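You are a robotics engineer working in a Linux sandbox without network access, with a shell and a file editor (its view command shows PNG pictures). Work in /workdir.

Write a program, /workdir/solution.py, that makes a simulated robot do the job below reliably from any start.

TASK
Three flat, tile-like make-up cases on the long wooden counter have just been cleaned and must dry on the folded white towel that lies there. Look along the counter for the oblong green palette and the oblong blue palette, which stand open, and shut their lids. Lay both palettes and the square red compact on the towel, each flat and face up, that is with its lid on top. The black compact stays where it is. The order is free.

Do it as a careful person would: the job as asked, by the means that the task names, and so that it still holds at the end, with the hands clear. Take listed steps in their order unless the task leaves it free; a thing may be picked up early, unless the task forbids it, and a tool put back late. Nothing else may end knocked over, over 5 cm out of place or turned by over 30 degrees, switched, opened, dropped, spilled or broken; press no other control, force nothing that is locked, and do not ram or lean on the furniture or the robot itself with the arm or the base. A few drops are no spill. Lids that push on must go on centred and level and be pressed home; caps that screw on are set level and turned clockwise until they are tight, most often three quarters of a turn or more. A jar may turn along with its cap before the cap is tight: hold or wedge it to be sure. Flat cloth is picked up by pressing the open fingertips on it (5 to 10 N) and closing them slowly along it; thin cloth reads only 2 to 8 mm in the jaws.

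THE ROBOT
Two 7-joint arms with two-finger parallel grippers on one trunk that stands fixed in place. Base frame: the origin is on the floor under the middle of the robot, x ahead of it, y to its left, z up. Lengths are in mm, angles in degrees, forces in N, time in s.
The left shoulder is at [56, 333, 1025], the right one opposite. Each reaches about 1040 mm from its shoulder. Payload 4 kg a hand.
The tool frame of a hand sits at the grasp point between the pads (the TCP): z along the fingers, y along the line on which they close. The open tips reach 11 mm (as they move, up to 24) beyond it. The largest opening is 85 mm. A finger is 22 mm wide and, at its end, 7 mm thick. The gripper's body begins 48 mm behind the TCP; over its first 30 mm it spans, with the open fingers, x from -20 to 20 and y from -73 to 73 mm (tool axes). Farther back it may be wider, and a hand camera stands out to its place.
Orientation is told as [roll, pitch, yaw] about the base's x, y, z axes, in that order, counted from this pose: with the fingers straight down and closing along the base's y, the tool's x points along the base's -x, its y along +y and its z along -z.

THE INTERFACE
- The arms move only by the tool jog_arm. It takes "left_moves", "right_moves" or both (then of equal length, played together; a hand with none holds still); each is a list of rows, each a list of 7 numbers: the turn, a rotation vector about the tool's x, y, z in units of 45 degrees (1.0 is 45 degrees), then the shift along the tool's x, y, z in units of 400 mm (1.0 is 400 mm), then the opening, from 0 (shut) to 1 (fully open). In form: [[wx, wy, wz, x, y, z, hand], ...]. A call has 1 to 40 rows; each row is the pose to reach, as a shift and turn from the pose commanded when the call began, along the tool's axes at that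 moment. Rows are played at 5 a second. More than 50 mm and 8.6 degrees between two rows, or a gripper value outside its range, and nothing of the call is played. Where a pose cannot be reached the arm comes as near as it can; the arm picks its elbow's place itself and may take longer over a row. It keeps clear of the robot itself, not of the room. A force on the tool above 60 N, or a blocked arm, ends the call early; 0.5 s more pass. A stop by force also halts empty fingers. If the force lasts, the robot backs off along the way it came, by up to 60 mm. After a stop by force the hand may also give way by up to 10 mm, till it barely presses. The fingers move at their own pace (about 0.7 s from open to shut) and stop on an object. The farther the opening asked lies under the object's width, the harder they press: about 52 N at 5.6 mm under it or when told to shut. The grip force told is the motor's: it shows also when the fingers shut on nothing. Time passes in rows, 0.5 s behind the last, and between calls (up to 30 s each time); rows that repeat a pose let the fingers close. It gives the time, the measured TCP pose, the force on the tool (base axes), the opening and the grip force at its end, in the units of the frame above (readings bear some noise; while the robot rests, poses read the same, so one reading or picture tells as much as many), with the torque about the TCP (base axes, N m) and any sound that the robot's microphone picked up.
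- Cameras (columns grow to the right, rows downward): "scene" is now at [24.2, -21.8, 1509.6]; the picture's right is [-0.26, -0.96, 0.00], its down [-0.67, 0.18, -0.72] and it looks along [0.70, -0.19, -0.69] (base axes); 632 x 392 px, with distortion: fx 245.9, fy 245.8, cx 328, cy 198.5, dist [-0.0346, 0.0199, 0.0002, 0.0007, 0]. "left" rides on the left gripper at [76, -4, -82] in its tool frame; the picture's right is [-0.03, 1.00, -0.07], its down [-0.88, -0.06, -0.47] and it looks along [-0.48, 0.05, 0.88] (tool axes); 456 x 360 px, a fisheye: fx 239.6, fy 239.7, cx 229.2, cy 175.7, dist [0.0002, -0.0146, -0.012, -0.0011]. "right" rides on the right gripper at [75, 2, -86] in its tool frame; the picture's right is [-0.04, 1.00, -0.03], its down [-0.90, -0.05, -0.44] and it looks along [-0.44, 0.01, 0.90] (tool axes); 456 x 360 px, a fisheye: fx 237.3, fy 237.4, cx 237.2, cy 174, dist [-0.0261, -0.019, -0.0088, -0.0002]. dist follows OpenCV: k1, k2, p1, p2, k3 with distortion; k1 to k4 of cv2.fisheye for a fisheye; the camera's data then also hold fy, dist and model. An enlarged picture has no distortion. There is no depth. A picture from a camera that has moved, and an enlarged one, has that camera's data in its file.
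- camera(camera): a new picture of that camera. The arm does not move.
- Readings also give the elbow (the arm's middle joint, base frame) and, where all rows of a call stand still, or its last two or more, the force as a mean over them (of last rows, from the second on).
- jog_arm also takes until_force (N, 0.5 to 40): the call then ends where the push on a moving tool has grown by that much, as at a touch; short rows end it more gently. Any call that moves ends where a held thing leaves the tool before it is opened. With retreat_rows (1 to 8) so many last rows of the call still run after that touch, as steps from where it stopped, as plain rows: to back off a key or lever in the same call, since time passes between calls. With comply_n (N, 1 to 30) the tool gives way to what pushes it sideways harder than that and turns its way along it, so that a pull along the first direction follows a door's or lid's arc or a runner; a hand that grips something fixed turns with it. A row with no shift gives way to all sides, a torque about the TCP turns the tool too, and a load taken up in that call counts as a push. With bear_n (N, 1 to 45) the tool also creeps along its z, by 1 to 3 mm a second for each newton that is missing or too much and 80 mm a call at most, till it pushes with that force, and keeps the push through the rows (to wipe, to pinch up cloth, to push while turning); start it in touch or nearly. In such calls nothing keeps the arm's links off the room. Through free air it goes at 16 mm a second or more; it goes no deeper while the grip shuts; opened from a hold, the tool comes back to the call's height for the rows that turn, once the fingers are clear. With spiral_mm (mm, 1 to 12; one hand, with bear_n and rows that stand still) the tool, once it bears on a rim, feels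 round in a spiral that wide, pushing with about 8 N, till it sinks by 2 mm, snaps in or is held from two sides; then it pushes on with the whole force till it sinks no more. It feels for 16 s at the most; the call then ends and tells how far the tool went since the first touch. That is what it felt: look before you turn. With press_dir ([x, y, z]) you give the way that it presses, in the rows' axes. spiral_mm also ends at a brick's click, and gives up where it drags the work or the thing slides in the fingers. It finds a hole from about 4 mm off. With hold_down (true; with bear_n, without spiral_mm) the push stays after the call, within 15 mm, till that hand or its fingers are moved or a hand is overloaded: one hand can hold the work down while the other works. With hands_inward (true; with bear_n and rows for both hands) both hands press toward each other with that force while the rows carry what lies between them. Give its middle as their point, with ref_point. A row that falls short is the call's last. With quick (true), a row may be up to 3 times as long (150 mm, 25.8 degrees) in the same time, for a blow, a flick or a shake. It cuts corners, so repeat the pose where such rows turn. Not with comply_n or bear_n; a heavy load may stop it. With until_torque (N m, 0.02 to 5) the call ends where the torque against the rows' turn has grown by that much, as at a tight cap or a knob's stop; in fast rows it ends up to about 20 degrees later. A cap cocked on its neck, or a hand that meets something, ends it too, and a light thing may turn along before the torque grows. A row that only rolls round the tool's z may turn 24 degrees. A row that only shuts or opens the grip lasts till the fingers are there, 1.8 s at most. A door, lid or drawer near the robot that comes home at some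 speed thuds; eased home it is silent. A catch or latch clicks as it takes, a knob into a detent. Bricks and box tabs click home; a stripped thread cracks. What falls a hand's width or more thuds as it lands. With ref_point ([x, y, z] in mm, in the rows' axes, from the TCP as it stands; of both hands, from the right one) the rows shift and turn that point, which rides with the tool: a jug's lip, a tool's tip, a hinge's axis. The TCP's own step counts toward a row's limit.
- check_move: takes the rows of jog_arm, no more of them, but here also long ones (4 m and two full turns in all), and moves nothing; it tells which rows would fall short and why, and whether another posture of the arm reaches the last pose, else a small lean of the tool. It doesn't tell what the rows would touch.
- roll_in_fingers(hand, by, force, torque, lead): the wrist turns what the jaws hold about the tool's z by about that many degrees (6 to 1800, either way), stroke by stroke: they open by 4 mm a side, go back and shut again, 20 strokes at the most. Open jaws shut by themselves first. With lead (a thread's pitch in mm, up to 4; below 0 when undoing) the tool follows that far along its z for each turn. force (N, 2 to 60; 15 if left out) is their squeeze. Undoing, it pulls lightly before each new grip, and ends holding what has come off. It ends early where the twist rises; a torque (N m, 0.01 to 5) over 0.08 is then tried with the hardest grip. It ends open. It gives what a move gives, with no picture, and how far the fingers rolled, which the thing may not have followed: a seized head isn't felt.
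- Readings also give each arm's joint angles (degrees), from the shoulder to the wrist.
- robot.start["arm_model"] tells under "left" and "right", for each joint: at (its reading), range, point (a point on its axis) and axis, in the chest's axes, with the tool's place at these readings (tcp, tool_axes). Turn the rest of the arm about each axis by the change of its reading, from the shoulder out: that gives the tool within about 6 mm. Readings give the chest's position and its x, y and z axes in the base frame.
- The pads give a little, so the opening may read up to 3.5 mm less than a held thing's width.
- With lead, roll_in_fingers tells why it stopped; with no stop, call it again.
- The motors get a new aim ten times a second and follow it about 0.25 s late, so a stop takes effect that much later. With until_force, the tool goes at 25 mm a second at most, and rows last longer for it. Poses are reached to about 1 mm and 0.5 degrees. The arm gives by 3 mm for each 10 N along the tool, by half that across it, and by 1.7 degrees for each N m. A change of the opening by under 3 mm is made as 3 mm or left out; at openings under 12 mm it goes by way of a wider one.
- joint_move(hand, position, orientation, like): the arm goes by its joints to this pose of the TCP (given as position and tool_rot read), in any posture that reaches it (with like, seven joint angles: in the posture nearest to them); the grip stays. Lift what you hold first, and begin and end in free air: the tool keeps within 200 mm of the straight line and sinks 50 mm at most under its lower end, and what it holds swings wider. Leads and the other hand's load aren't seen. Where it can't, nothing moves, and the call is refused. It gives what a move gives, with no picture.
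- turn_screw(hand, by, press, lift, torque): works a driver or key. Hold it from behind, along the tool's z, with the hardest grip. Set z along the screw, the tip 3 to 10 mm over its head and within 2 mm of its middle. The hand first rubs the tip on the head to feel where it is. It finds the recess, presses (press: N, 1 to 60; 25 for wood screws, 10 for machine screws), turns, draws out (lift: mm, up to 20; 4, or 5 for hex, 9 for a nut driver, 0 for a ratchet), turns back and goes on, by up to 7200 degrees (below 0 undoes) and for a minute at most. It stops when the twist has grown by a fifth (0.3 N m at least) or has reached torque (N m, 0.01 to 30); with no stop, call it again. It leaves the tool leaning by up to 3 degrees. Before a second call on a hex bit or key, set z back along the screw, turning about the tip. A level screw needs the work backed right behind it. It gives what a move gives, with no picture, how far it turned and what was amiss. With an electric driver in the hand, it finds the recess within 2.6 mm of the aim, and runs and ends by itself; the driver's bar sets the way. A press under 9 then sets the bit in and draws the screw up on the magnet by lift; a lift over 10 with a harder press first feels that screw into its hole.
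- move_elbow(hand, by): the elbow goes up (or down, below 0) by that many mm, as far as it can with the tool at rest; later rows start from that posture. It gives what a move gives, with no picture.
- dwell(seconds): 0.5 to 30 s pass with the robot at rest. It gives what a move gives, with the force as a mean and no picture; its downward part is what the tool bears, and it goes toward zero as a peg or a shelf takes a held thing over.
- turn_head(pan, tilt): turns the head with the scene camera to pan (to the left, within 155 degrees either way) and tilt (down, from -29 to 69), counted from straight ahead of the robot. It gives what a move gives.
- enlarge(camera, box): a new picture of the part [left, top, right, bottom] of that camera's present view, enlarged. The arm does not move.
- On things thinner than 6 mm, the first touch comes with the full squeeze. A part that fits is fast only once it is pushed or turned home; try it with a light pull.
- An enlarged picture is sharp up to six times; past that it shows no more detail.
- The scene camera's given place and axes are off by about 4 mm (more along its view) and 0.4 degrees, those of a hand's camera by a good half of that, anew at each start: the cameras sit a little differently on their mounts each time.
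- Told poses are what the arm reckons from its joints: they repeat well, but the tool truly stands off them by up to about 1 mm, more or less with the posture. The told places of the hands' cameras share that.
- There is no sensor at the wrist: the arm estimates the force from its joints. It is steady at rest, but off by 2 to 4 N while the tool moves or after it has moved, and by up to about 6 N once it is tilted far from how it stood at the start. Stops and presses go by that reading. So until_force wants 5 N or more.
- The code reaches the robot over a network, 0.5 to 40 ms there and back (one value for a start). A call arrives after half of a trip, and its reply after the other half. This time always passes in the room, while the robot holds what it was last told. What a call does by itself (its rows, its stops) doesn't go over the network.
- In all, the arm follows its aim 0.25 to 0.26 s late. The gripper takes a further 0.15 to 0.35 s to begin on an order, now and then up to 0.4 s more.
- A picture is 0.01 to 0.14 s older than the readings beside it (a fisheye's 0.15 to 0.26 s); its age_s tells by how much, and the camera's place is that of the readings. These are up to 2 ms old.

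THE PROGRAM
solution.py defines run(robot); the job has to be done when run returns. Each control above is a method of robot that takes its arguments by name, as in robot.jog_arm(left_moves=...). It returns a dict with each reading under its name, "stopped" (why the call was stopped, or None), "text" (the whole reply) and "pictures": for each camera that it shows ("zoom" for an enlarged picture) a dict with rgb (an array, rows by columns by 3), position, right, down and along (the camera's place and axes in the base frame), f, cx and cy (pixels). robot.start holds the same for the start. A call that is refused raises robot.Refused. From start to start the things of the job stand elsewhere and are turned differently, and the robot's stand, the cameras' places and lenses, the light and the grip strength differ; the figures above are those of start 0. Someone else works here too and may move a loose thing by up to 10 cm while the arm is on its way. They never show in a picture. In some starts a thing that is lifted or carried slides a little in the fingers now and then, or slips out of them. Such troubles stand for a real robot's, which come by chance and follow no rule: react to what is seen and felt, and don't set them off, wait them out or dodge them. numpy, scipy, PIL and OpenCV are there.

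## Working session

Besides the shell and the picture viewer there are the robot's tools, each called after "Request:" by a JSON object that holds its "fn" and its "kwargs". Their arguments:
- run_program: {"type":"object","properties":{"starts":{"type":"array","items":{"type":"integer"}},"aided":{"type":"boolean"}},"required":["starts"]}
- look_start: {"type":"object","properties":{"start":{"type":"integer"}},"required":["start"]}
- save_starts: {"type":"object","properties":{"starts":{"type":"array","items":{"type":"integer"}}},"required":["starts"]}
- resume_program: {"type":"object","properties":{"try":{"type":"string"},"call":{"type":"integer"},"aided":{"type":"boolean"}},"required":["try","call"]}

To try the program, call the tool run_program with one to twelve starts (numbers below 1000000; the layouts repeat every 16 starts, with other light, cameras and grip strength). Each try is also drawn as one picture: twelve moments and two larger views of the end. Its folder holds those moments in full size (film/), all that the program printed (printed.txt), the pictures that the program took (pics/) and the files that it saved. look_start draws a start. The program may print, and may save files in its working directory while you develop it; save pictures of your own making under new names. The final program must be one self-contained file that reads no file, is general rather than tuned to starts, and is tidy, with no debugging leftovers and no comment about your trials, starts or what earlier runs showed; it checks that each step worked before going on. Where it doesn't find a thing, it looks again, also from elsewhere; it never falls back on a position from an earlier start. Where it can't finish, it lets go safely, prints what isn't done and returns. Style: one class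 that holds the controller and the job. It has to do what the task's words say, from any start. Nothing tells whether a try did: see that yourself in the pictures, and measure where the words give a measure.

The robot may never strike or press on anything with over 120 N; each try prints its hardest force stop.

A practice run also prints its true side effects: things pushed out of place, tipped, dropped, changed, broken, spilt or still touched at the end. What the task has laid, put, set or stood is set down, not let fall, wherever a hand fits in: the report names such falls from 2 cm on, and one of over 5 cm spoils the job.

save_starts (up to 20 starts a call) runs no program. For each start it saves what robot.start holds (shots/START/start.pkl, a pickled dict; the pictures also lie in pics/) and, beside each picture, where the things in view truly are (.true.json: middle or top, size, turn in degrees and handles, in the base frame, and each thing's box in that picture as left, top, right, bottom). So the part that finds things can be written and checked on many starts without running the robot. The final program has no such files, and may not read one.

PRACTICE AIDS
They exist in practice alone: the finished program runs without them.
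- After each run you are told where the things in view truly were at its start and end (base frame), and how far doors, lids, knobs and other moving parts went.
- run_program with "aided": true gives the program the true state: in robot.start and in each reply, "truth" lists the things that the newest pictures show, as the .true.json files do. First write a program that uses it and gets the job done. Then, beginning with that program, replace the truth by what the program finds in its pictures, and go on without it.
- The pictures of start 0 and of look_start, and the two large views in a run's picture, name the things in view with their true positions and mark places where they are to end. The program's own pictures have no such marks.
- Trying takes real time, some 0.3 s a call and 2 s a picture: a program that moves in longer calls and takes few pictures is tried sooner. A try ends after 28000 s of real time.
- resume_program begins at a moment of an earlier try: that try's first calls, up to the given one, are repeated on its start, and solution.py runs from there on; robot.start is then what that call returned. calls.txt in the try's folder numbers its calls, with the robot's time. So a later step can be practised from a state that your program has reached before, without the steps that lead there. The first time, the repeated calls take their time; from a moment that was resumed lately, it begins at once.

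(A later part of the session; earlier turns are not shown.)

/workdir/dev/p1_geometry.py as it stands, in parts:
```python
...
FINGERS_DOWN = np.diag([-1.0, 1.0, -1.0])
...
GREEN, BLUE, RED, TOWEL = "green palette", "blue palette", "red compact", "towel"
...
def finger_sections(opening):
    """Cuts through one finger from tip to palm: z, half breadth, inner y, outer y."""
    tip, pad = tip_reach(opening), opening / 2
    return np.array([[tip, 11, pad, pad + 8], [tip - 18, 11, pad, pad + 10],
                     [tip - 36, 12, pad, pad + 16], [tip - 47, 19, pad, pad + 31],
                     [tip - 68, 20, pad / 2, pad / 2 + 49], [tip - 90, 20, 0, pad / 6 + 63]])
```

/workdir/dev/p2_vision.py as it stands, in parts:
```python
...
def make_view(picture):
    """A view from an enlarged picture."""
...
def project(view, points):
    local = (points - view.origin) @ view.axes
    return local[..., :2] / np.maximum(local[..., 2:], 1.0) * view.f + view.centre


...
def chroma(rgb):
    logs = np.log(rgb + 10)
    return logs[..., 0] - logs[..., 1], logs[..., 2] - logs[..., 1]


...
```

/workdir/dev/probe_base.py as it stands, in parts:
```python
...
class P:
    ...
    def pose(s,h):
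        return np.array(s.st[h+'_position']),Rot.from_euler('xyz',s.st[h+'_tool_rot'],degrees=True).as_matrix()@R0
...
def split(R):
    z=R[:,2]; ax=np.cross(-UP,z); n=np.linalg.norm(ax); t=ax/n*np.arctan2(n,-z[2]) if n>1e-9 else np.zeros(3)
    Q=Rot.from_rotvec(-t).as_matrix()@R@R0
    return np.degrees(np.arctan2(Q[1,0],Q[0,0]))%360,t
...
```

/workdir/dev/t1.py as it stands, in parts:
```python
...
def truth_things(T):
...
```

View /workdir/v/a.png

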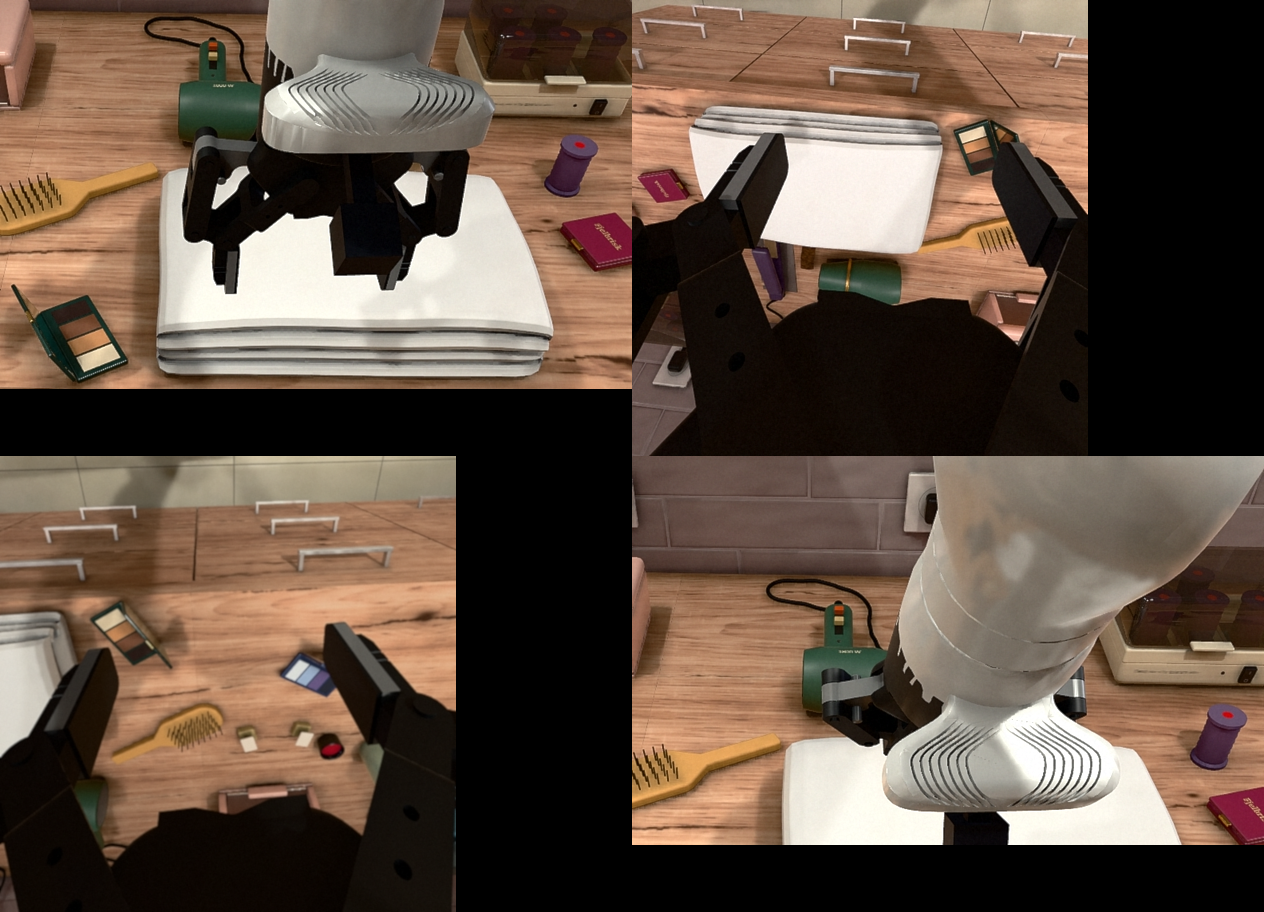

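View /workdir/start0/pics/000_scene.png

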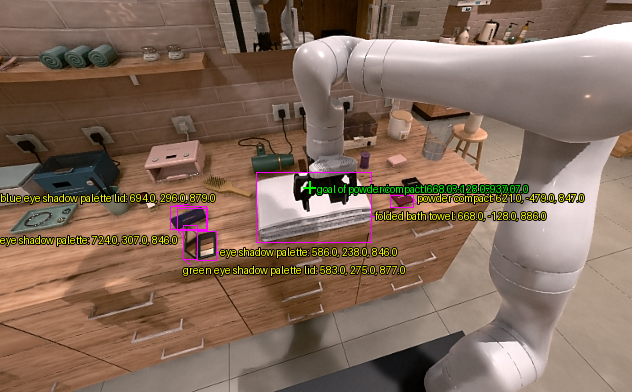

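```bash
cd /workdir && cat > /tmp/a.py <<'E'
import pickle,cv2,numpy as np
exec(open('dev/p1_geometry.py').read()+open('dev/p2_vision.py').read())
d=pickle.load(open('runs/007_start2/data.pkl','rb'))
ims=[]
for p,h in zip(d['pics'],['right','right','left','right']):
    v=make_view(p['pic']); im=np.clip((p['pic']['rgb']/255.)**0.55*255,0,255).astype(np.uint8).copy()
    st=p['st']; P=np.array(st[h+'_position']); R=Rotation.from_euler('xyz',st[h+'_tool_rot'],degrees=True).as_matrix()@FINGERS_DOWN
    w=st[h+'_opening']; print(w,(v.origin-P)@R)
    S=finger_sections(w)
    for sg in(1,-1):
        rings=[np.array([[b,sg*i,z],[b,sg*o,z],[-b,sg*o,z],[-b,sg*i,z]]) for z,b,i,o in S]
        px=[project(v,P+r@R.T) for r in rings]
        for k,q in enumerate(px):
            cv2.polylines(im,[(np.clip(q,-3000,3000)*8).astype(np.int32)],True,(255,255,0),1,cv2.LINE_AA,3)
            if k:
                for a,b in zip(px[k-1],q): cv2.polylines(im,[(np.clip([a,b],-3000,3000)*8).astype(np.int32)],False,(0,255,255),1,cv2.LINE_AA,3)
    ims.append(im)
H=max(i.shape[0] for i in ims);W=max(i.shape[1] for i in ims)
o=np.zeros((2*H,2*W,3),np.uint8)
for k,i in enumerate(ims): o[k//2*H:k//2*H+i.shape[0],k%2*W:k%2*W+i.shape[1]]=i
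cv2.imwrite('v/a.png',o[:,:,::-1])
E
python3 /tmp/a.py
```

```text
85.1 [ 341.07622435   87.60927549 -349.15868031]
85.1 [ 75.03115519  -3.43938084 -84.36330014]
85.1 [ 78.7          1.25269215 -84.40231491]
24.4 [ 146.05240953   82.48685812 -492.35014157]
```

View /workdir/v/a.png

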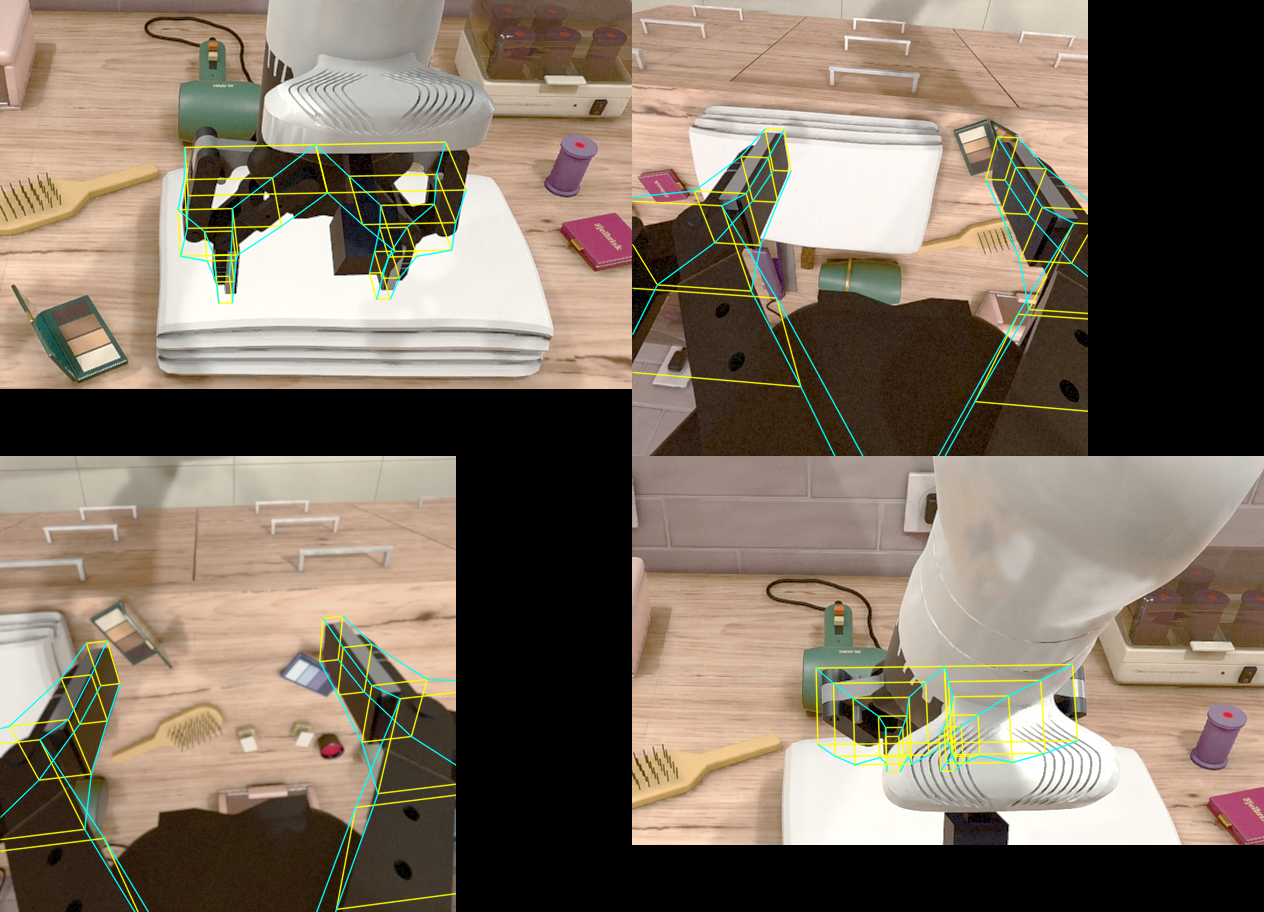

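```bash
cd /workdir && cat > /tmp/a.py <<'E'
import pickle,cv2,numpy as np,json,glob
exec(open('dev/t1.py').read().split("if __name__")[0])
for s in (0,1,4,6):
    d=pickle.load(open(f'runs/006_start{s}/data.pkl','rb')); o=[]
    for p in d['pics']:
        rgb=p['pic']['rgb'].astype(np.float32); red,blue=chroma(rgb)
        wood=(red > 0.05) & (red < 0.65) & (blue < 0.02) & (red - blue > 0.3) & (rgb[..., 1] > 40)
        o.append(p['tag'][:2]+str(np.median(rgb[wood],axis=0).astype(int)))
    print(s,' '.join(o))
H={}
for s in range(16):
    T=[]
    for f in glob.glob(f'shots/{s}/pics/*.true.json'):
        t=json.load(open(f)); T+=t['things'] if isinstance(t,dict) else t
    th=truth_things(T); z=th[GREEN].z
    print(s,np.round(th[TOWEL][1:-1]).astype(int),round(th[TOWEL].z+th[TOWEL].height-z),end=' | ')
    for o in T:
        if 'foot_top_z' in o and abs(o['centre'][1])<800: H.setdefault(o['name'],[]).append((o['centre'][0]-min(o['size'][:2])/2,o['foot_top_z'][1]-z))
print()
print({k:(int(min(a for a,b in v)),int(max(b for a,b in v))) for k,v in H.items()})
st=pickle.load(open('shots/0/start.pkl','rb')); print(st['arm_model']['left']); print([k for k in st]); print({k:v for k,v in st['pictures']['left'].items() if k!='rgb'})
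E
python3 /tmp/a.py
```

```text
0 sc[127  92  70] ti[165 119  90] ti[145 104  77] ti[154 111  85] he[183 136 107] he[164 122  95] ho[153 114  90] ho[170 125  98] ho[171 114  86] fi[159 116  87]
1 sc[133  98  79] ti[169 126 104] ti[104  76  60] ti[152 112  93] he[161 123 100] he[153 117  96] ho[174 133 109] ho[185 142 117] ho[173 130 109] fi[208 158 121]
4 sc[135  93  74] ti[153 107  87] ti[137  94  75] ti[179 128 107] he[174 124 104] he[173 124 104] ho[150 108  91] ho[185 131 110] ho[180 127 105] fi[170 130 103]
6 sc[124  85  71] ti[141  99  85] ti[127  88  74] ti[144 101  88] he[143 103  90] he[141 102  88] ho[158 114 100] ho[133  95  83] ho[158 110  96] fi[150 117  93]
0 [ 668 -128  842   90  372  251   89] 89 | 1 [658 -64 833  98 374 250  89] 89 | 2 [ 650 -197  833   88  373  251   89] 89 | 3 [ 624 -172  830   77  373  251   89] 89 | 4 [ 612 -158  836   80  373  251   89] 89 | 5 [651 -85 847  94 373 251  89] 89 | 6 [ 621 -139  845   97  373  251   89] 89 | 7 [ 688 -158  832   96  373  250   89] 89 | 8 [ 668 -101  833   90  373  250   89] 89 | 9 [688 -97 832  94 373 250  89] 88 | 10 [ 696 -198  839   88  373  251   89] 89 | 11 [ 665 -119  838   91  373  251   87] 88 | 12 [632  16 834  91 373 251  89] 89 | 13 [ 672 -110  833   93  372  250   87] 88 | 14 [ 660 -177  833   85  374  251   89] 89 | 15 [ 692 -127  849   95  373  250   89] 89 | 
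{'eye shadow palette': (453, 9), 'powder compact': (503, 10), 'practice nail stand': (747, 28), 'powder brush': (777, 154), 'nail gel brush': (799, 134), 'brush pot': (757, 85), 'hairbrush': (735, 32), 'nail gel pot': (803, 24)}
{'at': [-55.23, 4.67, 0.13, 92.49, -0.03, 82.87, -124.57], 'range': [[-175.0, 175.0], [-126.0, 126.0], [-175.0, 175.0], [2.0, 145.0], [-175.0, 175.0], [-117.0, 117.0], [-175.0, 175.0]], 'point': [[60.0, 330.0, -128.4], [55.6, 333.1, 0.0], [60.1, 350.8, 209.7], [75.1, 361.2, 419.4], [197.9, 527.7, 393.4], [257.8, 614.1, 380.2], [258.0, 613.9, 212.7]], 'axis': [[0.0, 0.0, -1.0], [-0.8214, 0.5703, 0.0], [0.0464, 0.0668, 0.9967], [-0.8227, 0.5685, 0.0002], [0.5641, 0.8163, -0.1246], [-0.8227, 0.5685, -0.0003], [-0.0001, -0.0006, -1.0]], 'slides': [False, False, False, False, False, False, False], 'tcp': [257.9, 613.8, 70.7], 'tool_axes': [[-1.0, 0.0012, 0.0001], [0.0012, 1.0, -0.0006], [-0.0001, -0.0006, -1.0]]}
['stopped', 'text', 'clock', 'left_position', 'left_tool_rot', 'left_ft_force', 'left_wrist_torque', 'left_opening', 'left_finger_force', 'left_joint angles', 'left_elbow', 'right_position', 'right_tool_rot', 'right_ft_force', 'right_wrist_torque', 'right_opening', 'right_finger_force', 'right_joint angles', 'right_elbow', 'chest position', 'chest axes', 'head pan, tilt', 'pictures', 'arm_model']
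{'position': array([ 182. ,  611.5, 1177.9]), 'right': array([0.0332, 0.9967, 0.0729]), 'down': array([ 0.8781, -0.064 ,  0.4741]), 'along': array([ 0.4773,  0.0482, -0.8775]), 'f': 239.6, 'cx': 229.2, 'cy': 175.7, 'fy': 239.7, 'dist': array([ 0.0002, -0.0146, -0.012 , -0.0011]), 'model': 'fisheye', 'age_s': 0.198}
```

```bash
cd /workdir && mkdir -p dev/old && cp dev/p1_geometry.py dev/p2_vision.py dev/old/ && cat > dev/p1_geometry.py <<'E'
"""Shut the green and blue palettes and lay them and the red compact on the towel.

The head camera finds the things and the hand cameras measure them, by fitting
box models to their outlines. A palette slides away if its lid is merely pushed,
so the lid is pinched and swung half way down before it is pressed home.
Lengths are in mm, angles in degrees, forces in N; places are in the base frame.
"""
from collections import namedtuple
from functools import partial
from itertools import product

import cv2
import numpy as np
from scipy import ndimage
from scipy.spatial.transform import Rotation

# A case or the towel: middle of its underside, heading of its length, size, and
# lid angle. The hinge runs along the length, on the left of that heading.
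Thing = namedtuple("Thing", "name x y z yaw length width height lid")
Box = namedtuple("Box", "centre axes half")
Pose = namedtuple("Pose", "position axes")
Arm = namedtuple("Arm", "shoulder upper fore hand")
# A pinhole picture with balanced colours; hidden marks where the robot is in the way.
View = namedtuple("View", "origin axes f centre rgb hidden")

UP = np.array([0.0, 0.0, 1.0])
FINGERS_DOWN = np.diag([-1.0, 1.0, -1.0])
SIDES = {"left": 1, "right": -1}
GREEN, BLUE, RED, TOWEL = "green palette", "blue palette", "red compact", "towel"
CASES = (GREEN, BLUE, RED)

# Rough length, width and height (of a case: without its lid) that fits start from.
SIZES = {GREEN: (110, 60, 8), BLUE: (110, 60, 8), RED: (68, 68, 9), TOWEL: (370, 250, 87)}
# Hue, hue tolerance and full saturation in log-chroma space.
HUES = {GREEN: (195, 30, 0.22), BLUE: (112, 42, 0.25), RED: (22, 12, 0.6)}
WOOD = np.array([190.0, 140.0, 105.0], np.float32)
WHITE = 235.0
LID_THICKNESS = 5.0
TAB_LENGTH = 5.0

FULL_OPENING = 85.0
FINGER_BREADTH = 22.0
FINGER_THICKNESS = 7.5
PINCH_OPENING = 28.0
PINCH_DEPTH = 16.0    # how far the fingertips reach over the edge of a lid
PUSH_INSET = 10.0     # how far from its front edge a lid is pushed
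STAND_OFF = 50.0      # from this far off the hand takes its last look and goes straight in
HOVER_HEIGHT = 225.0  # of an empty hand above the counter

CORNERS = np.array(list(product((-1.0, 1.0), repeat=3)))
SURFACE = np.array(list(product(np.linspace(-1, 1, 7), np.linspace(-1, 1, 5), (-1.0, 1.0))))
# Weights that turn the eight corners of a solid into a lattice of points within it.
LATTICE = np.array([np.prod(1 + CORNERS * point, axis=1) / 8
                    for point in product(np.linspace(-1, 1, 4), repeat=3)])


# ---------------------------------------------------------------- geometry

def wrap(angle, period=360):
    return (angle + period / 2) % period - period / 2


def sin(angle):
    return np.sin(np.radians(angle))


def cos(angle):
    return np.cos(np.radians(angle))


def acos(value):
    return np.degrees(np.arccos(np.clip(value, -1, 1)))


def bearing(vector):
    return np.degrees(np.arctan2(vector[1], vector[0]))


def unit(vector):
    return vector / max(np.linalg.norm(vector), 1e-9)


def about_x(angle):
    c, s = cos(angle), sin(angle)
    return np.array([[1, 0, 0], [0, c, -s], [0, s, c]])


def about_y(angle):
    c, s = cos(angle), sin(angle)
    return np.array([[c, 0, s], [0, 1, 0], [-s, 0, c]])


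def about_z(angle):
    c, s = cos(angle), sin(angle)
    return np.array([[c, -s, 0], [s, c, 0], [0, 0, 1]])


def ramp(value, zero_at, one_at):
    return np.clip((value - zero_at) / (one_at - zero_at), 0, 1)


def grid(*ranges):
    return np.stack(np.meshgrid(*ranges, indexing="ij"), axis=-1)


def rough_thing(name, place):
    return Thing(name, *place, 0, *SIZES[name], 0)


def foot(thing):
    return np.array([thing.x, thing.y, thing.z])


def shifted(thing, shift, turn=0):
    x, y, z = foot(thing) + shift
    return thing._replace(x=x, y=y, z=z, yaw=thing.yaw + turn)


def apart(first, second):
    return np.hypot(first.x - second.x, first.y - second.y)


def stages(start, end, count):
    """A case at even steps of its way from one state to another."""
    return [Thing(start.name, *values) for values in np.linspace(start[1:], end[1:], count + 1)[1:]]


def lid_frame(case):
    """Middle of the hinge; x runs along it, the lid lies along -y, z is its outside."""
    axes = about_z(case.yaw)
    hinge = foot(case) + axes @ [0, case.width / 2, case.height]
    return Pose(hinge, axes @ about_x(-case.lid))


def boxes(thing):
    """The body of a thing and, for a case, its lid."""
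    half = np.array([thing.length, thing.width, thing.height]) / 2
    parts = [Box(foot(thing) + UP * half[2], about_z(thing.yaw), half)]
    if thing.name != TOWEL:
        hinge, axes = lid_frame(thing)
        half = np.array([half[0], half[1], LID_THICKNESS / 2])
        parts.append(Box(hinge + axes @ [0, -half[1], half[2]], axes, half))
    return parts


def box_points(box, local=CORNERS):
    return box.centre + (local * box.half) @ box.axes.T


def box_distance(box, points):
    """Distance of points from a box, negative inside it."""
    beyond = np.abs((points - box.centre) @ box.axes) - box.half
    return np.linalg.norm(np.maximum(beyond, 0), axis=-1) + np.minimum(beyond.max(axis=-1), 0)


def inset(thing, points):
    """How far points lie within the edges of a thing, seen from above."""
    local = np.abs((points - foot(thing)) @ about_z(thing.yaw))
    return np.minimum(thing.length / 2 - local[..., 0], thing.width / 2 - local[..., 1])


# ------------------------------------------------------------ arm and hand

def arm_of(start, hand):
    model = start["arm_model"][hand]
    shoulder, elbow, wrist = np.array(model["point"], float)[[1, 3, 5]]
    lengths = np.linalg.norm([elbow - shoulder, wrist - elbow, model["tcp"] - wrist], axis=1)
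    return Arm(start["chest position"] + shoulder @ np.array(start["chest axes"]), *lengths)


def tool_pose(readings, hand):
    turn = Rotation.from_euler("xyz", readings[hand + "_tool_rot"], degrees=True)
    return Pose(np.array(readings[hand + "_position"], float), turn.as_matrix() @ FINGERS_DOWN)


def hand_axes(heading, lean=0):
    """Fingers down and the camera toward heading; with lean the fingers point that way too."""
    return about_z(heading + 180) @ FINGERS_DOWN @ about_y(lean)


def backed_off(pose, distance):
    return Pose(pose.position - distance * pose.axes[:, 2], pose.axes)


def raised(pose, height):
    return Pose(pose.position + height * UP, pose.axes)


def tilt_and_twist(arm, pose):
    """The hand's tilt (a rotation vector), and its camera's turn from facing away from the shoulder."""
    tilt = unit(np.cross(-UP, pose.axes[:, 2])) * acos(-pose.axes[2, 2])
    camera_side = Rotation.from_rotvec(-np.radians(tilt)).apply(pose.axes[:, 0])
    return tilt, wrap(bearing(camera_side) - bearing(pose.position - arm.shoulder))


def between(arm, start, end, step):
    """Poses at most step mm apart from start to end; the wrist never turns past its stop."""
    def coordinates(pose):
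        tilt, twist = tilt_and_twist(arm, pose)
        return np.r_[pose.position, tilt, twist + bearing(pose.position - arm.shoulder)]

    first, last = coordinates(start), coordinates(end)
    shift, turn = np.linalg.norm((last - first).reshape(2, 3), axis=1)
    count = int(max(shift / step, turn / min(step / 2, 6))) + 1
    return [Pose(row[:3], Rotation.from_rotvec(np.radians(row[3:6])).as_matrix() @ hand_axes(row[6]))
            for row in np.linspace(first, last, count + 1)[1:]]


def overreach(arm, pose):
    """By about how many mm a pose overstretches the arm or overbends its wrist, elbow up."""
    line = backed_off(pose, arm.hand).position - arm.shoulder
    span, along = np.linalg.norm(line), unit(line)
    dip = acos((arm.fore ** 2 + span ** 2 - arm.upper ** 2) / (2 * arm.fore * span))
    forearm = along * cos(dip) - unit(UP - along * along[2]) * sin(dip)
    return max(span + 20 - arm.upper - arm.fore, 4 * (acos(forearm @ pose.axes[:, 2]) - 109), 0)


def within_reach(arm, pose):
    """A pose in free air, drawn toward the shoulder as far as need be."""
    inward = unit((arm.shoulder - pose.position) * [1, 1, 0])
    nearer = [Pose(pose.position + distance * inward, pose.axes) for distance in range(0, 400, 5)]
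    return next((other for other in nearer if overreach(arm, other) == 0), nearer[-1])


def tip_reach(opening):
    """How far the fingertips, which swing on an arc, stand beyond the TCP."""
    return np.sqrt(57.5 ** 2 - (opening / 2 - 5.7) ** 2) - 33


def low_tip(opening):
    """The point, in the tool's frame, between the tips' edges that are lowest when the hand leans."""
    return np.array([-FINGER_BREADTH / 2, 0, tip_reach(opening)])


def tip_height(pose, opening):
    return (pose.position + pose.axes @ low_tip(opening))[2]


def hand_solids(pose, opening):
    """Points that fill the convex pieces of a hand; the last two are its camera and wrist."""
    tip, pad = tip_reach(opening), opening / 2
    # Cuts through a finger from tip to palm: z, half breadth, inner y, outer y.
    cuts = [(tip, 11, pad, pad + 8), (tip - 36, 12, pad, pad + 14), (tip - 47, 19, pad, pad + 31),
            (tip - 68, 20, pad / 2, pad / 2 + 49), (tip - 90, 20, 0, pad / 6 + 63)]
    solids = [[(x * breadth, side * y, z) for z, breadth, *ys in pair for y in ys for x in (-1, 1)]
              for side in (-1, 1) for pair in zip(cuts, cuts[1:])]
    solids += [list(product(*bounds)) for bounds in (
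        ((-20, 20), (-43, 43), (-78, -48)), ((-38, 38), (-43, 43), (-150, -70)),
        ((55, 100), (-20, 20), (-150, -68)), ((-48, 82), (-48, 48), (-260, -150)))]
    return pose.position + LATTICE @ np.array(solids) @ pose.axes.T


def hover_pose(arm, place, level):
    """The pose from which the hand's camera looks down on a place."""
    axes = hand_axes(bearing(place - arm.shoulder), 20)
    sight = axes @ [0.1, 0, 1]
    height = max(level + HOVER_HEIGHT - place[2], 0.75 * HOVER_HEIGHT)
    return within_reach(arm, Pose(place + sight * height / sight[2], axes))


def pinch_pose(case, side, lean, offset):
    """The fingertips on both faces of the lid, offset from the middle of its edge."""
    hinge, lid = lid_frame(case)
    axes = lid @ [[side, 0, 0], [0, 0, 1], [0, -side, 0]] @ about_y(lean)
    tips = hinge + lid @ [offset, PINCH_DEPTH - case.width, LID_THICKNESS / 2]
    return backed_off(Pose(tips, axes), tip_reach(LID_THICKNESS))


def straightened(case, angle):
    """A case whose lid has been turned forward by jaws that keep its edge in place."""
    slide = (case.width - PINCH_DEPTH / 3) * (cos(case.lid - angle) - cos(case.lid))
    return shifted(case, about_z(case.yaw) @ [0, slide, 0])._replace(lid=case.lid - angle)


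def push_pose(case, turn, lean):
    """The front edge of the shut fingertips on the outside of the lid."""
    hinge, lid = lid_frame(case)
    axes = hand_axes(case.yaw + turn, lean)
    contact = hinge + lid @ [0, PUSH_INSET - case.width, LID_THICKNESS]
    return Pose(contact + about_z(case.yaw) @ [0, FINGER_THICKNESS, 0] - axes @ low_tip(0), axes)


def drag_pose(case, turn, lean):
    """Both fingertips on the middle of a shut case."""
    axes = hand_axes(case.yaw + turn, lean)
    return Pose(foot(case) + (case.height + LID_THICKNESS) * UP - axes @ low_tip(PINCH_OPENING), axes)


def grasp_opening(case):
    return min(case.width + 24, FULL_OPENING)


def grasp_pose(case, turn, lean, offset):
    """The open fingertips on the ground at both sides of a shut case, offset from its middle."""
    axes = hand_axes(case.yaw + turn, lean)
    tips = foot(case) + about_z(case.yaw) @ offset - about_z(case.yaw + turn) @ [0.4 * FINGER_BREADTH, 0, 0]
    return Pose(tips - axes @ low_tip(grasp_opening(case)), axes)


def crowding(clearance, wanted):
    """The cost of having less clearance than wanted: 100 at a touch."""
    return 100 * max(1 - clearance / wanted, 0) ** 2


def cheapest(options, further_costs):
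    """The best of (cost, option) pairs, once all of further_costs(option) are added."""
    best = (np.inf, None)
    for total, option in sorted(options, key=lambda pair: pair[0]):
        if total >= best[0]:
            break
        for cost in further_costs(option):
            total += cost
            if total >= best[0]:
                break
        else:
            best = (total, option)
    return best
E
cat > dev/p2_vision.py <<'E'


# ------------------------------------------------------------------ vision

def camera_axes(picture):
    return np.array([picture["right"], picture["down"], picture["along"]], float).T


def make_view(picture):
    """A view from an enlarged picture, balanced on the wood or else on the towel."""
    rgb = cv2.GaussianBlur(np.asarray(picture["rgb"], np.float32), (0, 0), 0.8)
    red, blue = chroma(rgb)
    wood = (red > 0.05) & (red < 0.65) & (blue < 0.02) & (red - blue > 0.3) & (rgb[..., 1] > 40)
    if wood.mean() > 0.15:
        rgb *= WOOD / np.median(rgb[wood], axis=0)
    else:
        rgb *= WHITE / (np.percentile(rgb, 70, axis=(0, 1)) + 1)
    return View(np.array(picture["position"], float), camera_axes(picture), picture["f"],
                np.array([picture["cx"], picture["cy"]]), rgb, np.zeros(rgb.shape[:2], bool))


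def project(view, points):
    local = (points - view.origin) @ view.axes
    return local[..., :2] / np.maximum(local[..., 2:], 1.0) * view.f + view.centre


def depth(view, points):
    return (points - view.origin) @ view.axes[:, 2]


def on_plane(view, pixels, z):
    """Where the rays through pixels meet the level plane at height z."""
    slopes = (np.asarray(pixels, float) - view.centre) / view.f
    rays = slopes @ view.axes[:, :2].T + view.axes[:, 2]
    return view.origin + rays * (z - view.origin[2]) / np.minimum(rays[..., 2:], -1e-3)


def pixels_per_mm(view, point):
    return view.f / max(depth(view, point), 30.0)


def pixel_grid(view):
    rows, columns = view.hidden.shape
    return grid(np.arange(rows), np.arange(columns))[..., ::-1]


def sample(image, pixels, outside=np.nan, order=1):
    return ndimage.map_coordinates(np.asarray(image, np.float32), [pixels[..., 1], pixels[..., 0]],
                                   order=order, cval=outside)


def visible(view, image):
    """An image with NaN wherever the robot is in the way."""
    return np.where(view.hidden, np.nan, image).astype(np.float32)


def paint(image, pixels, value=1):
    """Fill the convex hull of some pixels."""
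    hull = cv2.convexHull(np.round(np.clip(pixels, -1e4, 1e4) * 8).astype(np.int32))
    cv2.fillConvexPoly(image, hull, value, shift=3)


def cover(view, solids):
    """The pixels that convex solids, each given as points, cover."""
    mask = np.zeros(view.hidden.shape, np.uint8)
    for points in solids:
        ahead = points[depth(view, points) > 20]
        if len(ahead):
            paint(mask, project(view, ahead))
    return mask > 0


def silhouette(view, shape, margin=0.0):
    return cover(view, [box_points(box._replace(half=box.half + margin), SURFACE) for box in shape])


def chroma(rgb):
    logs = np.log(rgb + 10)
    return logs[..., 0] - logs[..., 1], logs[..., 2] - logs[..., 1]


def likeness(view, name):
    """How well each pixel matches the colour of a thing, from 0 to 1."""
    red, blue = chroma(view.rgb)
    saturation, brightness = np.hypot(red, blue), view.rgb.mean(axis=-1)
    if name == TOWEL:
        return visible(view, ramp(saturation, 0.32, 0.2) * ramp(brightness, 30, 70))
    hue, tolerance, full = HUES[name]
    off_hue = np.abs(wrap(bearing((red, blue)) - hue))
    return visible(view, ramp(off_hue, tolerance + 12, tolerance) * ramp(saturation, full / 2, full)
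                   * ramp(brightness, 190, 130))


def bare_wood(view):
    red, blue = chroma(view.rgb)
    return (red > 0.15) & (red < 0.55) & (blue > -0.56) & (blue < -0.14) & (view.rgb[..., 1] > 18)


def darkness(view):
    return ramp(np.log(view.rgb[..., :2].mean(axis=-1) + 5), np.log(170), np.log(40))


def edge_image(view, colour):
    """An image that steps down from a case to its surroundings."""
    foreign = np.minimum(0.6 * darkness(view) + 0.6 * ~bare_wood(view), 1)
    return (0.25 * colour + 0.75 * np.maximum(colour, foreign)).astype(np.float32)


def outline(view, shape):
    """Samples of the outline of some boxes: for each, box coordinates and outward pixel normals."""
    covered = silhouette(view, shape).astype(np.float32)
    spacing = np.median(shape[0].half) / 10
    samples = []
    for box in shape:
        eye = (view.origin - box.centre) @ box.axes / box.half
        points, normals = [np.zeros((0, 3))], [np.zeros((0, 2))]
        for along, first, second in product(range(3), (-1, 1), (-1, 1)):
            i, j = (along + 1) % 3, (along + 2) % 3
            count = int(2 * box.half[along] / spacing) - 2
            if count < 2 or (eye[i] * first > 1) == (eye[j] * second > 1):
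                continue
            local = np.zeros((count, 3))
            local[:, along] = np.linspace(-0.88, 0.88, count)
            local[:, i], local[:, j] = first, second
            pixels = project(view, box_points(box, local))
            normal = unit(pixels[-1] - pixels[0])[::-1] * [1, -1]
            normal *= np.sign(normal @ (pixels[0] - project(view, box.centre)))
            outer = sample(covered, pixels + 3 * normal, outside=0, order=0) == 0
            points.append(local[outer])
            normals.append(np.tile(normal, (outer.sum(), 1)))
        samples.append((np.vstack(points), np.vstack(normals)))
    return samples


def outline_pixels(view, shape, samples):
    return project(view, np.vstack([box_points(box, local) for box, (local, _) in zip(shape, samples)]))


def find_edges(view, image, shape, reach):
    """Seek an edge up to reach mm to either side of the outline of some boxes.

    Returns the outline samples, their normals, each edge's offset in pixels and
    its strength (NaN where the outline can't be seen).
    """
    samples = outline(view, shape)
    normals = np.vstack([normal for _, normal in samples])
    span = max(round(reach * pixels_per_mm(view, shape[0].centre)), 2)
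    steps = np.arange(-span - 2, span + 2.1, 0.5)
    lines = outline_pixels(view, shape, samples)[:, None] + steps[:, None] * normals[:, None]
    profiles = sample(image, lines)
    drops = profiles[:, :-8] - profiles[:, 8:]
    sharpness = drops + profiles[:, 3:-5] - profiles[:, 5:-3]
    steps = steps[4:-4]
    best = np.argmax(np.nan_to_num(sharpness) * (1 - 0.3 * (steps / span) ** 2), axis=1)
    strength = drops[np.arange(len(best)), best]
    strength[np.isnan(drops[:, len(steps) // 2])] = np.nan
    return samples, normals, steps[best], strength


def fit_outline(view, image, shape_for, spreads, reaches):
    """The changes, of about the size of spreads, with which shape_for(changes) lies on edges."""
    steps = np.diag(np.array(spreads, float))
    change = np.zeros(len(steps))
    for reach in reaches:
        shape = shape_for(change @ steps)
        samples, normals, offsets, strength = find_edges(view, image, shape, reach)
        pixels = outline_pixels(view, shape, samples)
        nudged = [outline_pixels(view, shape_for(change @ steps + step / 100), samples) for step in steps]
        slopes = 100 * ((nudged - pixels) * normals).sum(axis=-1).T
        noise = max(0.3 * reach * pixels_per_mm(view, shape[0].centre), 0.8)
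        update = np.zeros(len(steps))
        for _ in range(6):
            misfit = (offsets - slopes @ update) / noise
            weights = ramp(np.nan_to_num(strength), 0.08, 0.4) / (1 + misfit ** 2) / (2 * noise) ** 2
            weighted = slopes.T * weights
            update = np.linalg.solve(weighted @ slopes + np.eye(len(steps)), weighted @ offsets - change)
        change += update
    return change @ steps


def refine(view, image, guess, spreads, reaches):
    """Fit the fields of a thing that are named in spreads; a case keeps its proportions."""
    def varied(changes):
        thing = guess._replace(**{field: getattr(guess, field) + change
                                  for field, change in zip(spreads, changes)})
        scale = 1 if guess.name == TOWEL else thing.width / guess.width
        return thing._replace(length=thing.length * scale, height=thing.height * scale)

    return varied(fit_outline(view, image, lambda changes: boxes(varied(changes)),
                              list(spreads.values()), reaches))


def support(view, image, thing, reach):
    """The share of a thing's visible outline that lies on edges; less if little is visible."""
    strength = find_edges(view, image, boxes(thing), reach)[3]
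    seen = ~np.isnan(strength)
    return ramp(strength[seen], 0.08, 0.3).mean() * ramp(seen.mean(), 0.1, 0.35) if seen.any() else 0.0


def explained(view, colour, thing):
    """The share of its colour in and around a thing that lies within its outline."""
    inside, around = (np.nansum(colour[silhouette(view, boxes(thing), margin)]) for margin in (2, 35))
    return inside / (around + 10)


def template(view, thing, corner, scale, size):
    """Masks of where a thing shows its own colour, and where its pans or mirror."""
    labels = np.zeros((size, size), np.uint8)
    parts = list(zip(boxes(thing), (1, -1)))
    hinge, lid = lid_frame(thing)
    if (view.origin - hinge) @ lid[:, 2] < 0:
        parts.reverse()
    for box, inside in parts:
        paint(labels, (project(view, box_points(box)) - corner) * scale, 1)
        if thing.lid > 0 and inside * (view.origin - box.centre) @ box.axes[:, 2] > box.half[2]:
            lining = CORNERS * [0.88, 0.78, 0] + [0, 0, inside]
            paint(labels, (project(view, box_points(box, lining)) - corner) * scale, 2)
    return (labels == 1).astype(np.float32), (labels == 2).astype(np.float32)


def match_shapes(view, colour, guesses, slack):
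    """Slide guesses, all at one place, up to slack mm over a colour map: (score, thing) each."""
    first = guesses[0]
    cell = first.width / 40
    scale = 1 / (cell * pixels_per_mm(view, foot(first)))
    size, border = int(2.2 * first.length / cell), int(slack / cell)
    middle = project(view, foot(first))
    corner = middle - size / 2 / scale
    steps = np.arange(-border, size + border) / scale
    patch = sample(colour, grid(steps, steps)[..., ::-1] + corner)
    on_body, on_lining = np.nan_to_num(patch - 0.3), np.nan_to_num(0.5 * patch - 0.02)
    matches = []
    for guess in guesses:
        body, lining = template(view, guess, corner, scale, size)
        scores = (cv2.matchTemplate(on_body, body, cv2.TM_CCORR)
                  + cv2.matchTemplate(on_lining, lining, cv2.TM_CCORR))
        _, score, _, at = cv2.minMaxLoc(scores)
        place = on_plane(view, middle + (np.array(at) - border) / scale, guess.z)
        matches.append((score * cell ** 2 / (first.length * first.width), shifted(guess, place - foot(guess))))
    return sorted(matches, reverse=True)


def track_case(view, colour, image, guess):
    """A case fitted near a guess, with a rating from 0 to 1 of how well the picture agrees."""
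    def rated(case):
        likely = abs(case.width / SIZES[case.name][1] - 1) < 0.2 and (case.lid == 0 or 12 < case.lid < 130)
        return likely * support(view, image, case, 1.5) * explained(view, colour, case), case

    spreads = {"x": 10, "y": 10, "yaw": 10, "width": 2, "lid": 10 if guess.lid else 0}
    case = refine(view, image, guess, spreads, (7, 5, 3))
    if case.lid:
        case = max(rated(case._replace(lid=case.lid + change)) for change in range(-20, 21, 4))[1]
    return rated(refine(view, image, case, spreads, (3, 2)))


def fit_case(view, rough):
    """The best (rating, case) near a rough place, whatever its heading and lid angle."""
    colour = likeness(view, rough.name)
    image = edge_image(view, colour)
    guesses = [rough]
    for lids, yaws, keep in (((0,), range(0, 180, 10), 2), ((35, 65), range(0, 360, 12), 2),
                             ((90, 110), range(0, 360, 12), 5)):
        shapes = [rough._replace(yaw=yaw, lid=lid) for yaw, lid in product(yaws, lids)]
        guesses += [guess for _, guess in match_shapes(view, colour, shapes, 55)[:keep]]
    fits = [track_case(view, colour, image, guess) for guess in guesses]
    return max(fits, key=lambda fit: fit[0] * (1 if fit[1].lid else 1.1))


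def turned_to_tab(view, case):
    """A shut case with the heading that puts its front at the side where the gold tab shows."""
    def gold_at_front(other):
        local = grid(np.arange(-6, 7), np.arange(-4, 2) - other.width / 2, [other.height + LID_THICKNESS])
        return np.nansum(sample(gold, project(view, foot(other) + local @ about_z(other.yaw).T)))

    red, blue = chroma(view.rgb)
    gold = visible(view, ramp(-blue - red, 0.1, 0.4) * ramp(-blue, 0.2, 0.4))
    turns = (0, 90, 180, 270) if case.name == RED else (0, 180)
    return max((shifted(case, 0, turn) for turn in turns), key=gold_at_front)


def colour_spots(view, name, places, count):
    """The places (one for each pixel, NaN if ruled out) with the most of a thing's colour around."""
    colour = np.nan_to_num(likeness(view, name)) * np.isfinite(places[..., 0])
    if colour.sum() < 10:
        return []
    length, width, _ = SIZES[name]
    window = max(int(width * pixels_per_mm(view, np.nanmedian(places, axis=(0, 1)))), 3)
    density = cv2.blur(cv2.blur(colour, (window, window)), (window, window)) * np.isfinite(places[..., 0])
    spots = []
    while len(spots) < count and density.max() > 0.008:
        spots.append(places[np.unravel_index(density.argmax(), density.shape)])
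        density[np.linalg.norm(places - spots[-1], axis=-1) < 1.1 * length] = 0
    return spots


def fit_towel(view, rough, measure):
    """The best (rating, towel) near a rough place; with measure its size is fitted too."""
    colour = likeness(view, TOWEL)
    shapes = [rough._replace(yaw=yaw) for yaw in range(0, 180, 6)]
    spreads = {"x": 20, "y": 20, "yaw": 8, **({"length": 15, "width": 10, "height": 2} if measure else {})}
    fits = [refine(view, colour, guess, spreads, (25, 15, 10, 8))
            for guess in (rough, match_shapes(view, colour, shapes, 150)[0][1])]
    return max((support(view, colour, towel, 8) * explained(view, colour, towel), towel) for towel in fits)


def mount_error(view, tool, opening):
    """How far, in the tool's axes, a hand's camera sits from its told place, going by the fingertips."""
    half = np.array([FINGER_BREADTH, FINGER_THICKNESS, 20]) / 2
    centres = np.array([[0, side * (opening / 2 + half[1]), tip_reach(opening) - half[2]] for side in (-1, 1)])

    def fingertips(error):
        return [Box(tool.position + tool.axes @ (centre - error), tool.axes, half) for centre in centres]

    return fit_outline(view, ramp(view.rgb[..., 0], 190, 50), fingertips, (2.5, 2.5, 2.5), (6, 4, 2, 1))


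def plane_height(first, second, heights):
    """The height at which the wood grain of two views coincides, and how well it does."""
    def grain(view):
        grey = np.log(view.rgb.mean(axis=-1) + 10)
        detail = np.clip(grey - cv2.GaussianBlur(grey, (0, 0), 4), -0.1, 0.1)
        return visible(view, np.where(bare_wood(view), detail, np.nan))

    here, there = grain(first)[::3, ::3], grain(second)
    pixels, here = pixel_grid(first)[::3, ::3][~np.isnan(here)], here[~np.isnan(here)]
    scores = []
    for z in heights:
        other = sample(there, project(second, on_plane(first, pixels, z)))
        both = ~np.isnan(other)
        scores.append(np.corrcoef(here[both], other[both])[0, 1] if both.sum() > 500 else 0)
    return heights[int(np.argmax(scores))], max(scores)


def front_edge(view, z):
    """The counter's front edge as (x at y = 0, slope), from a view down onto it, and how clear it is."""
    xs = view.origin[0] + np.arange(-330, 0, 2.0)
    ys = view.origin[1] + np.arange(-300, 300, 5.0)
    wood = visible(view, bare_wood(view))
    lines = []
    for slope in np.arange(-0.35, 0.35, 0.005):
        places = grid(xs, ys, [z])[:, :, 0]
        places[..., 0] += slope * (ys - view.origin[1])
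        strip = sample(wood, project(view, places))
        rise = np.nansum(strip[4:] - strip[:-4], axis=1) + np.nansum(strip[3:-1] - strip[1:-3], axis=1)
        lines.append((rise.max() / (2 * len(ys)), (xs[rise.argmax() + 2] - slope * view.origin[1], slope)))
    return max(lines)[::-1]
E
python3 - <<'E'
import pickle,glob,numpy as np
Z=[]
for f in glob.glob('/workdir/shots/*/start.pkl'):
    s=pickle.load(open(f,'rb')); Z.append([*s['left_position'],*s['right_position'],*s['chest position']])
print(np.min(Z,0),np.max(Z,0))
E
```

```text
[ 2.5800e+02  2.0960e+02  1.0601e+03  3.5980e+02 -1.3870e+02  1.0393e+03
 -2.0000e-01 -3.0000e-01  1.0247e+03] [4.9690e+02 6.1400e+02 1.1777e+03 4.5500e+02 2.1100e+01 1.1666e+03
 2.0000e-01 1.0000e-01 1.0250e+03]
```

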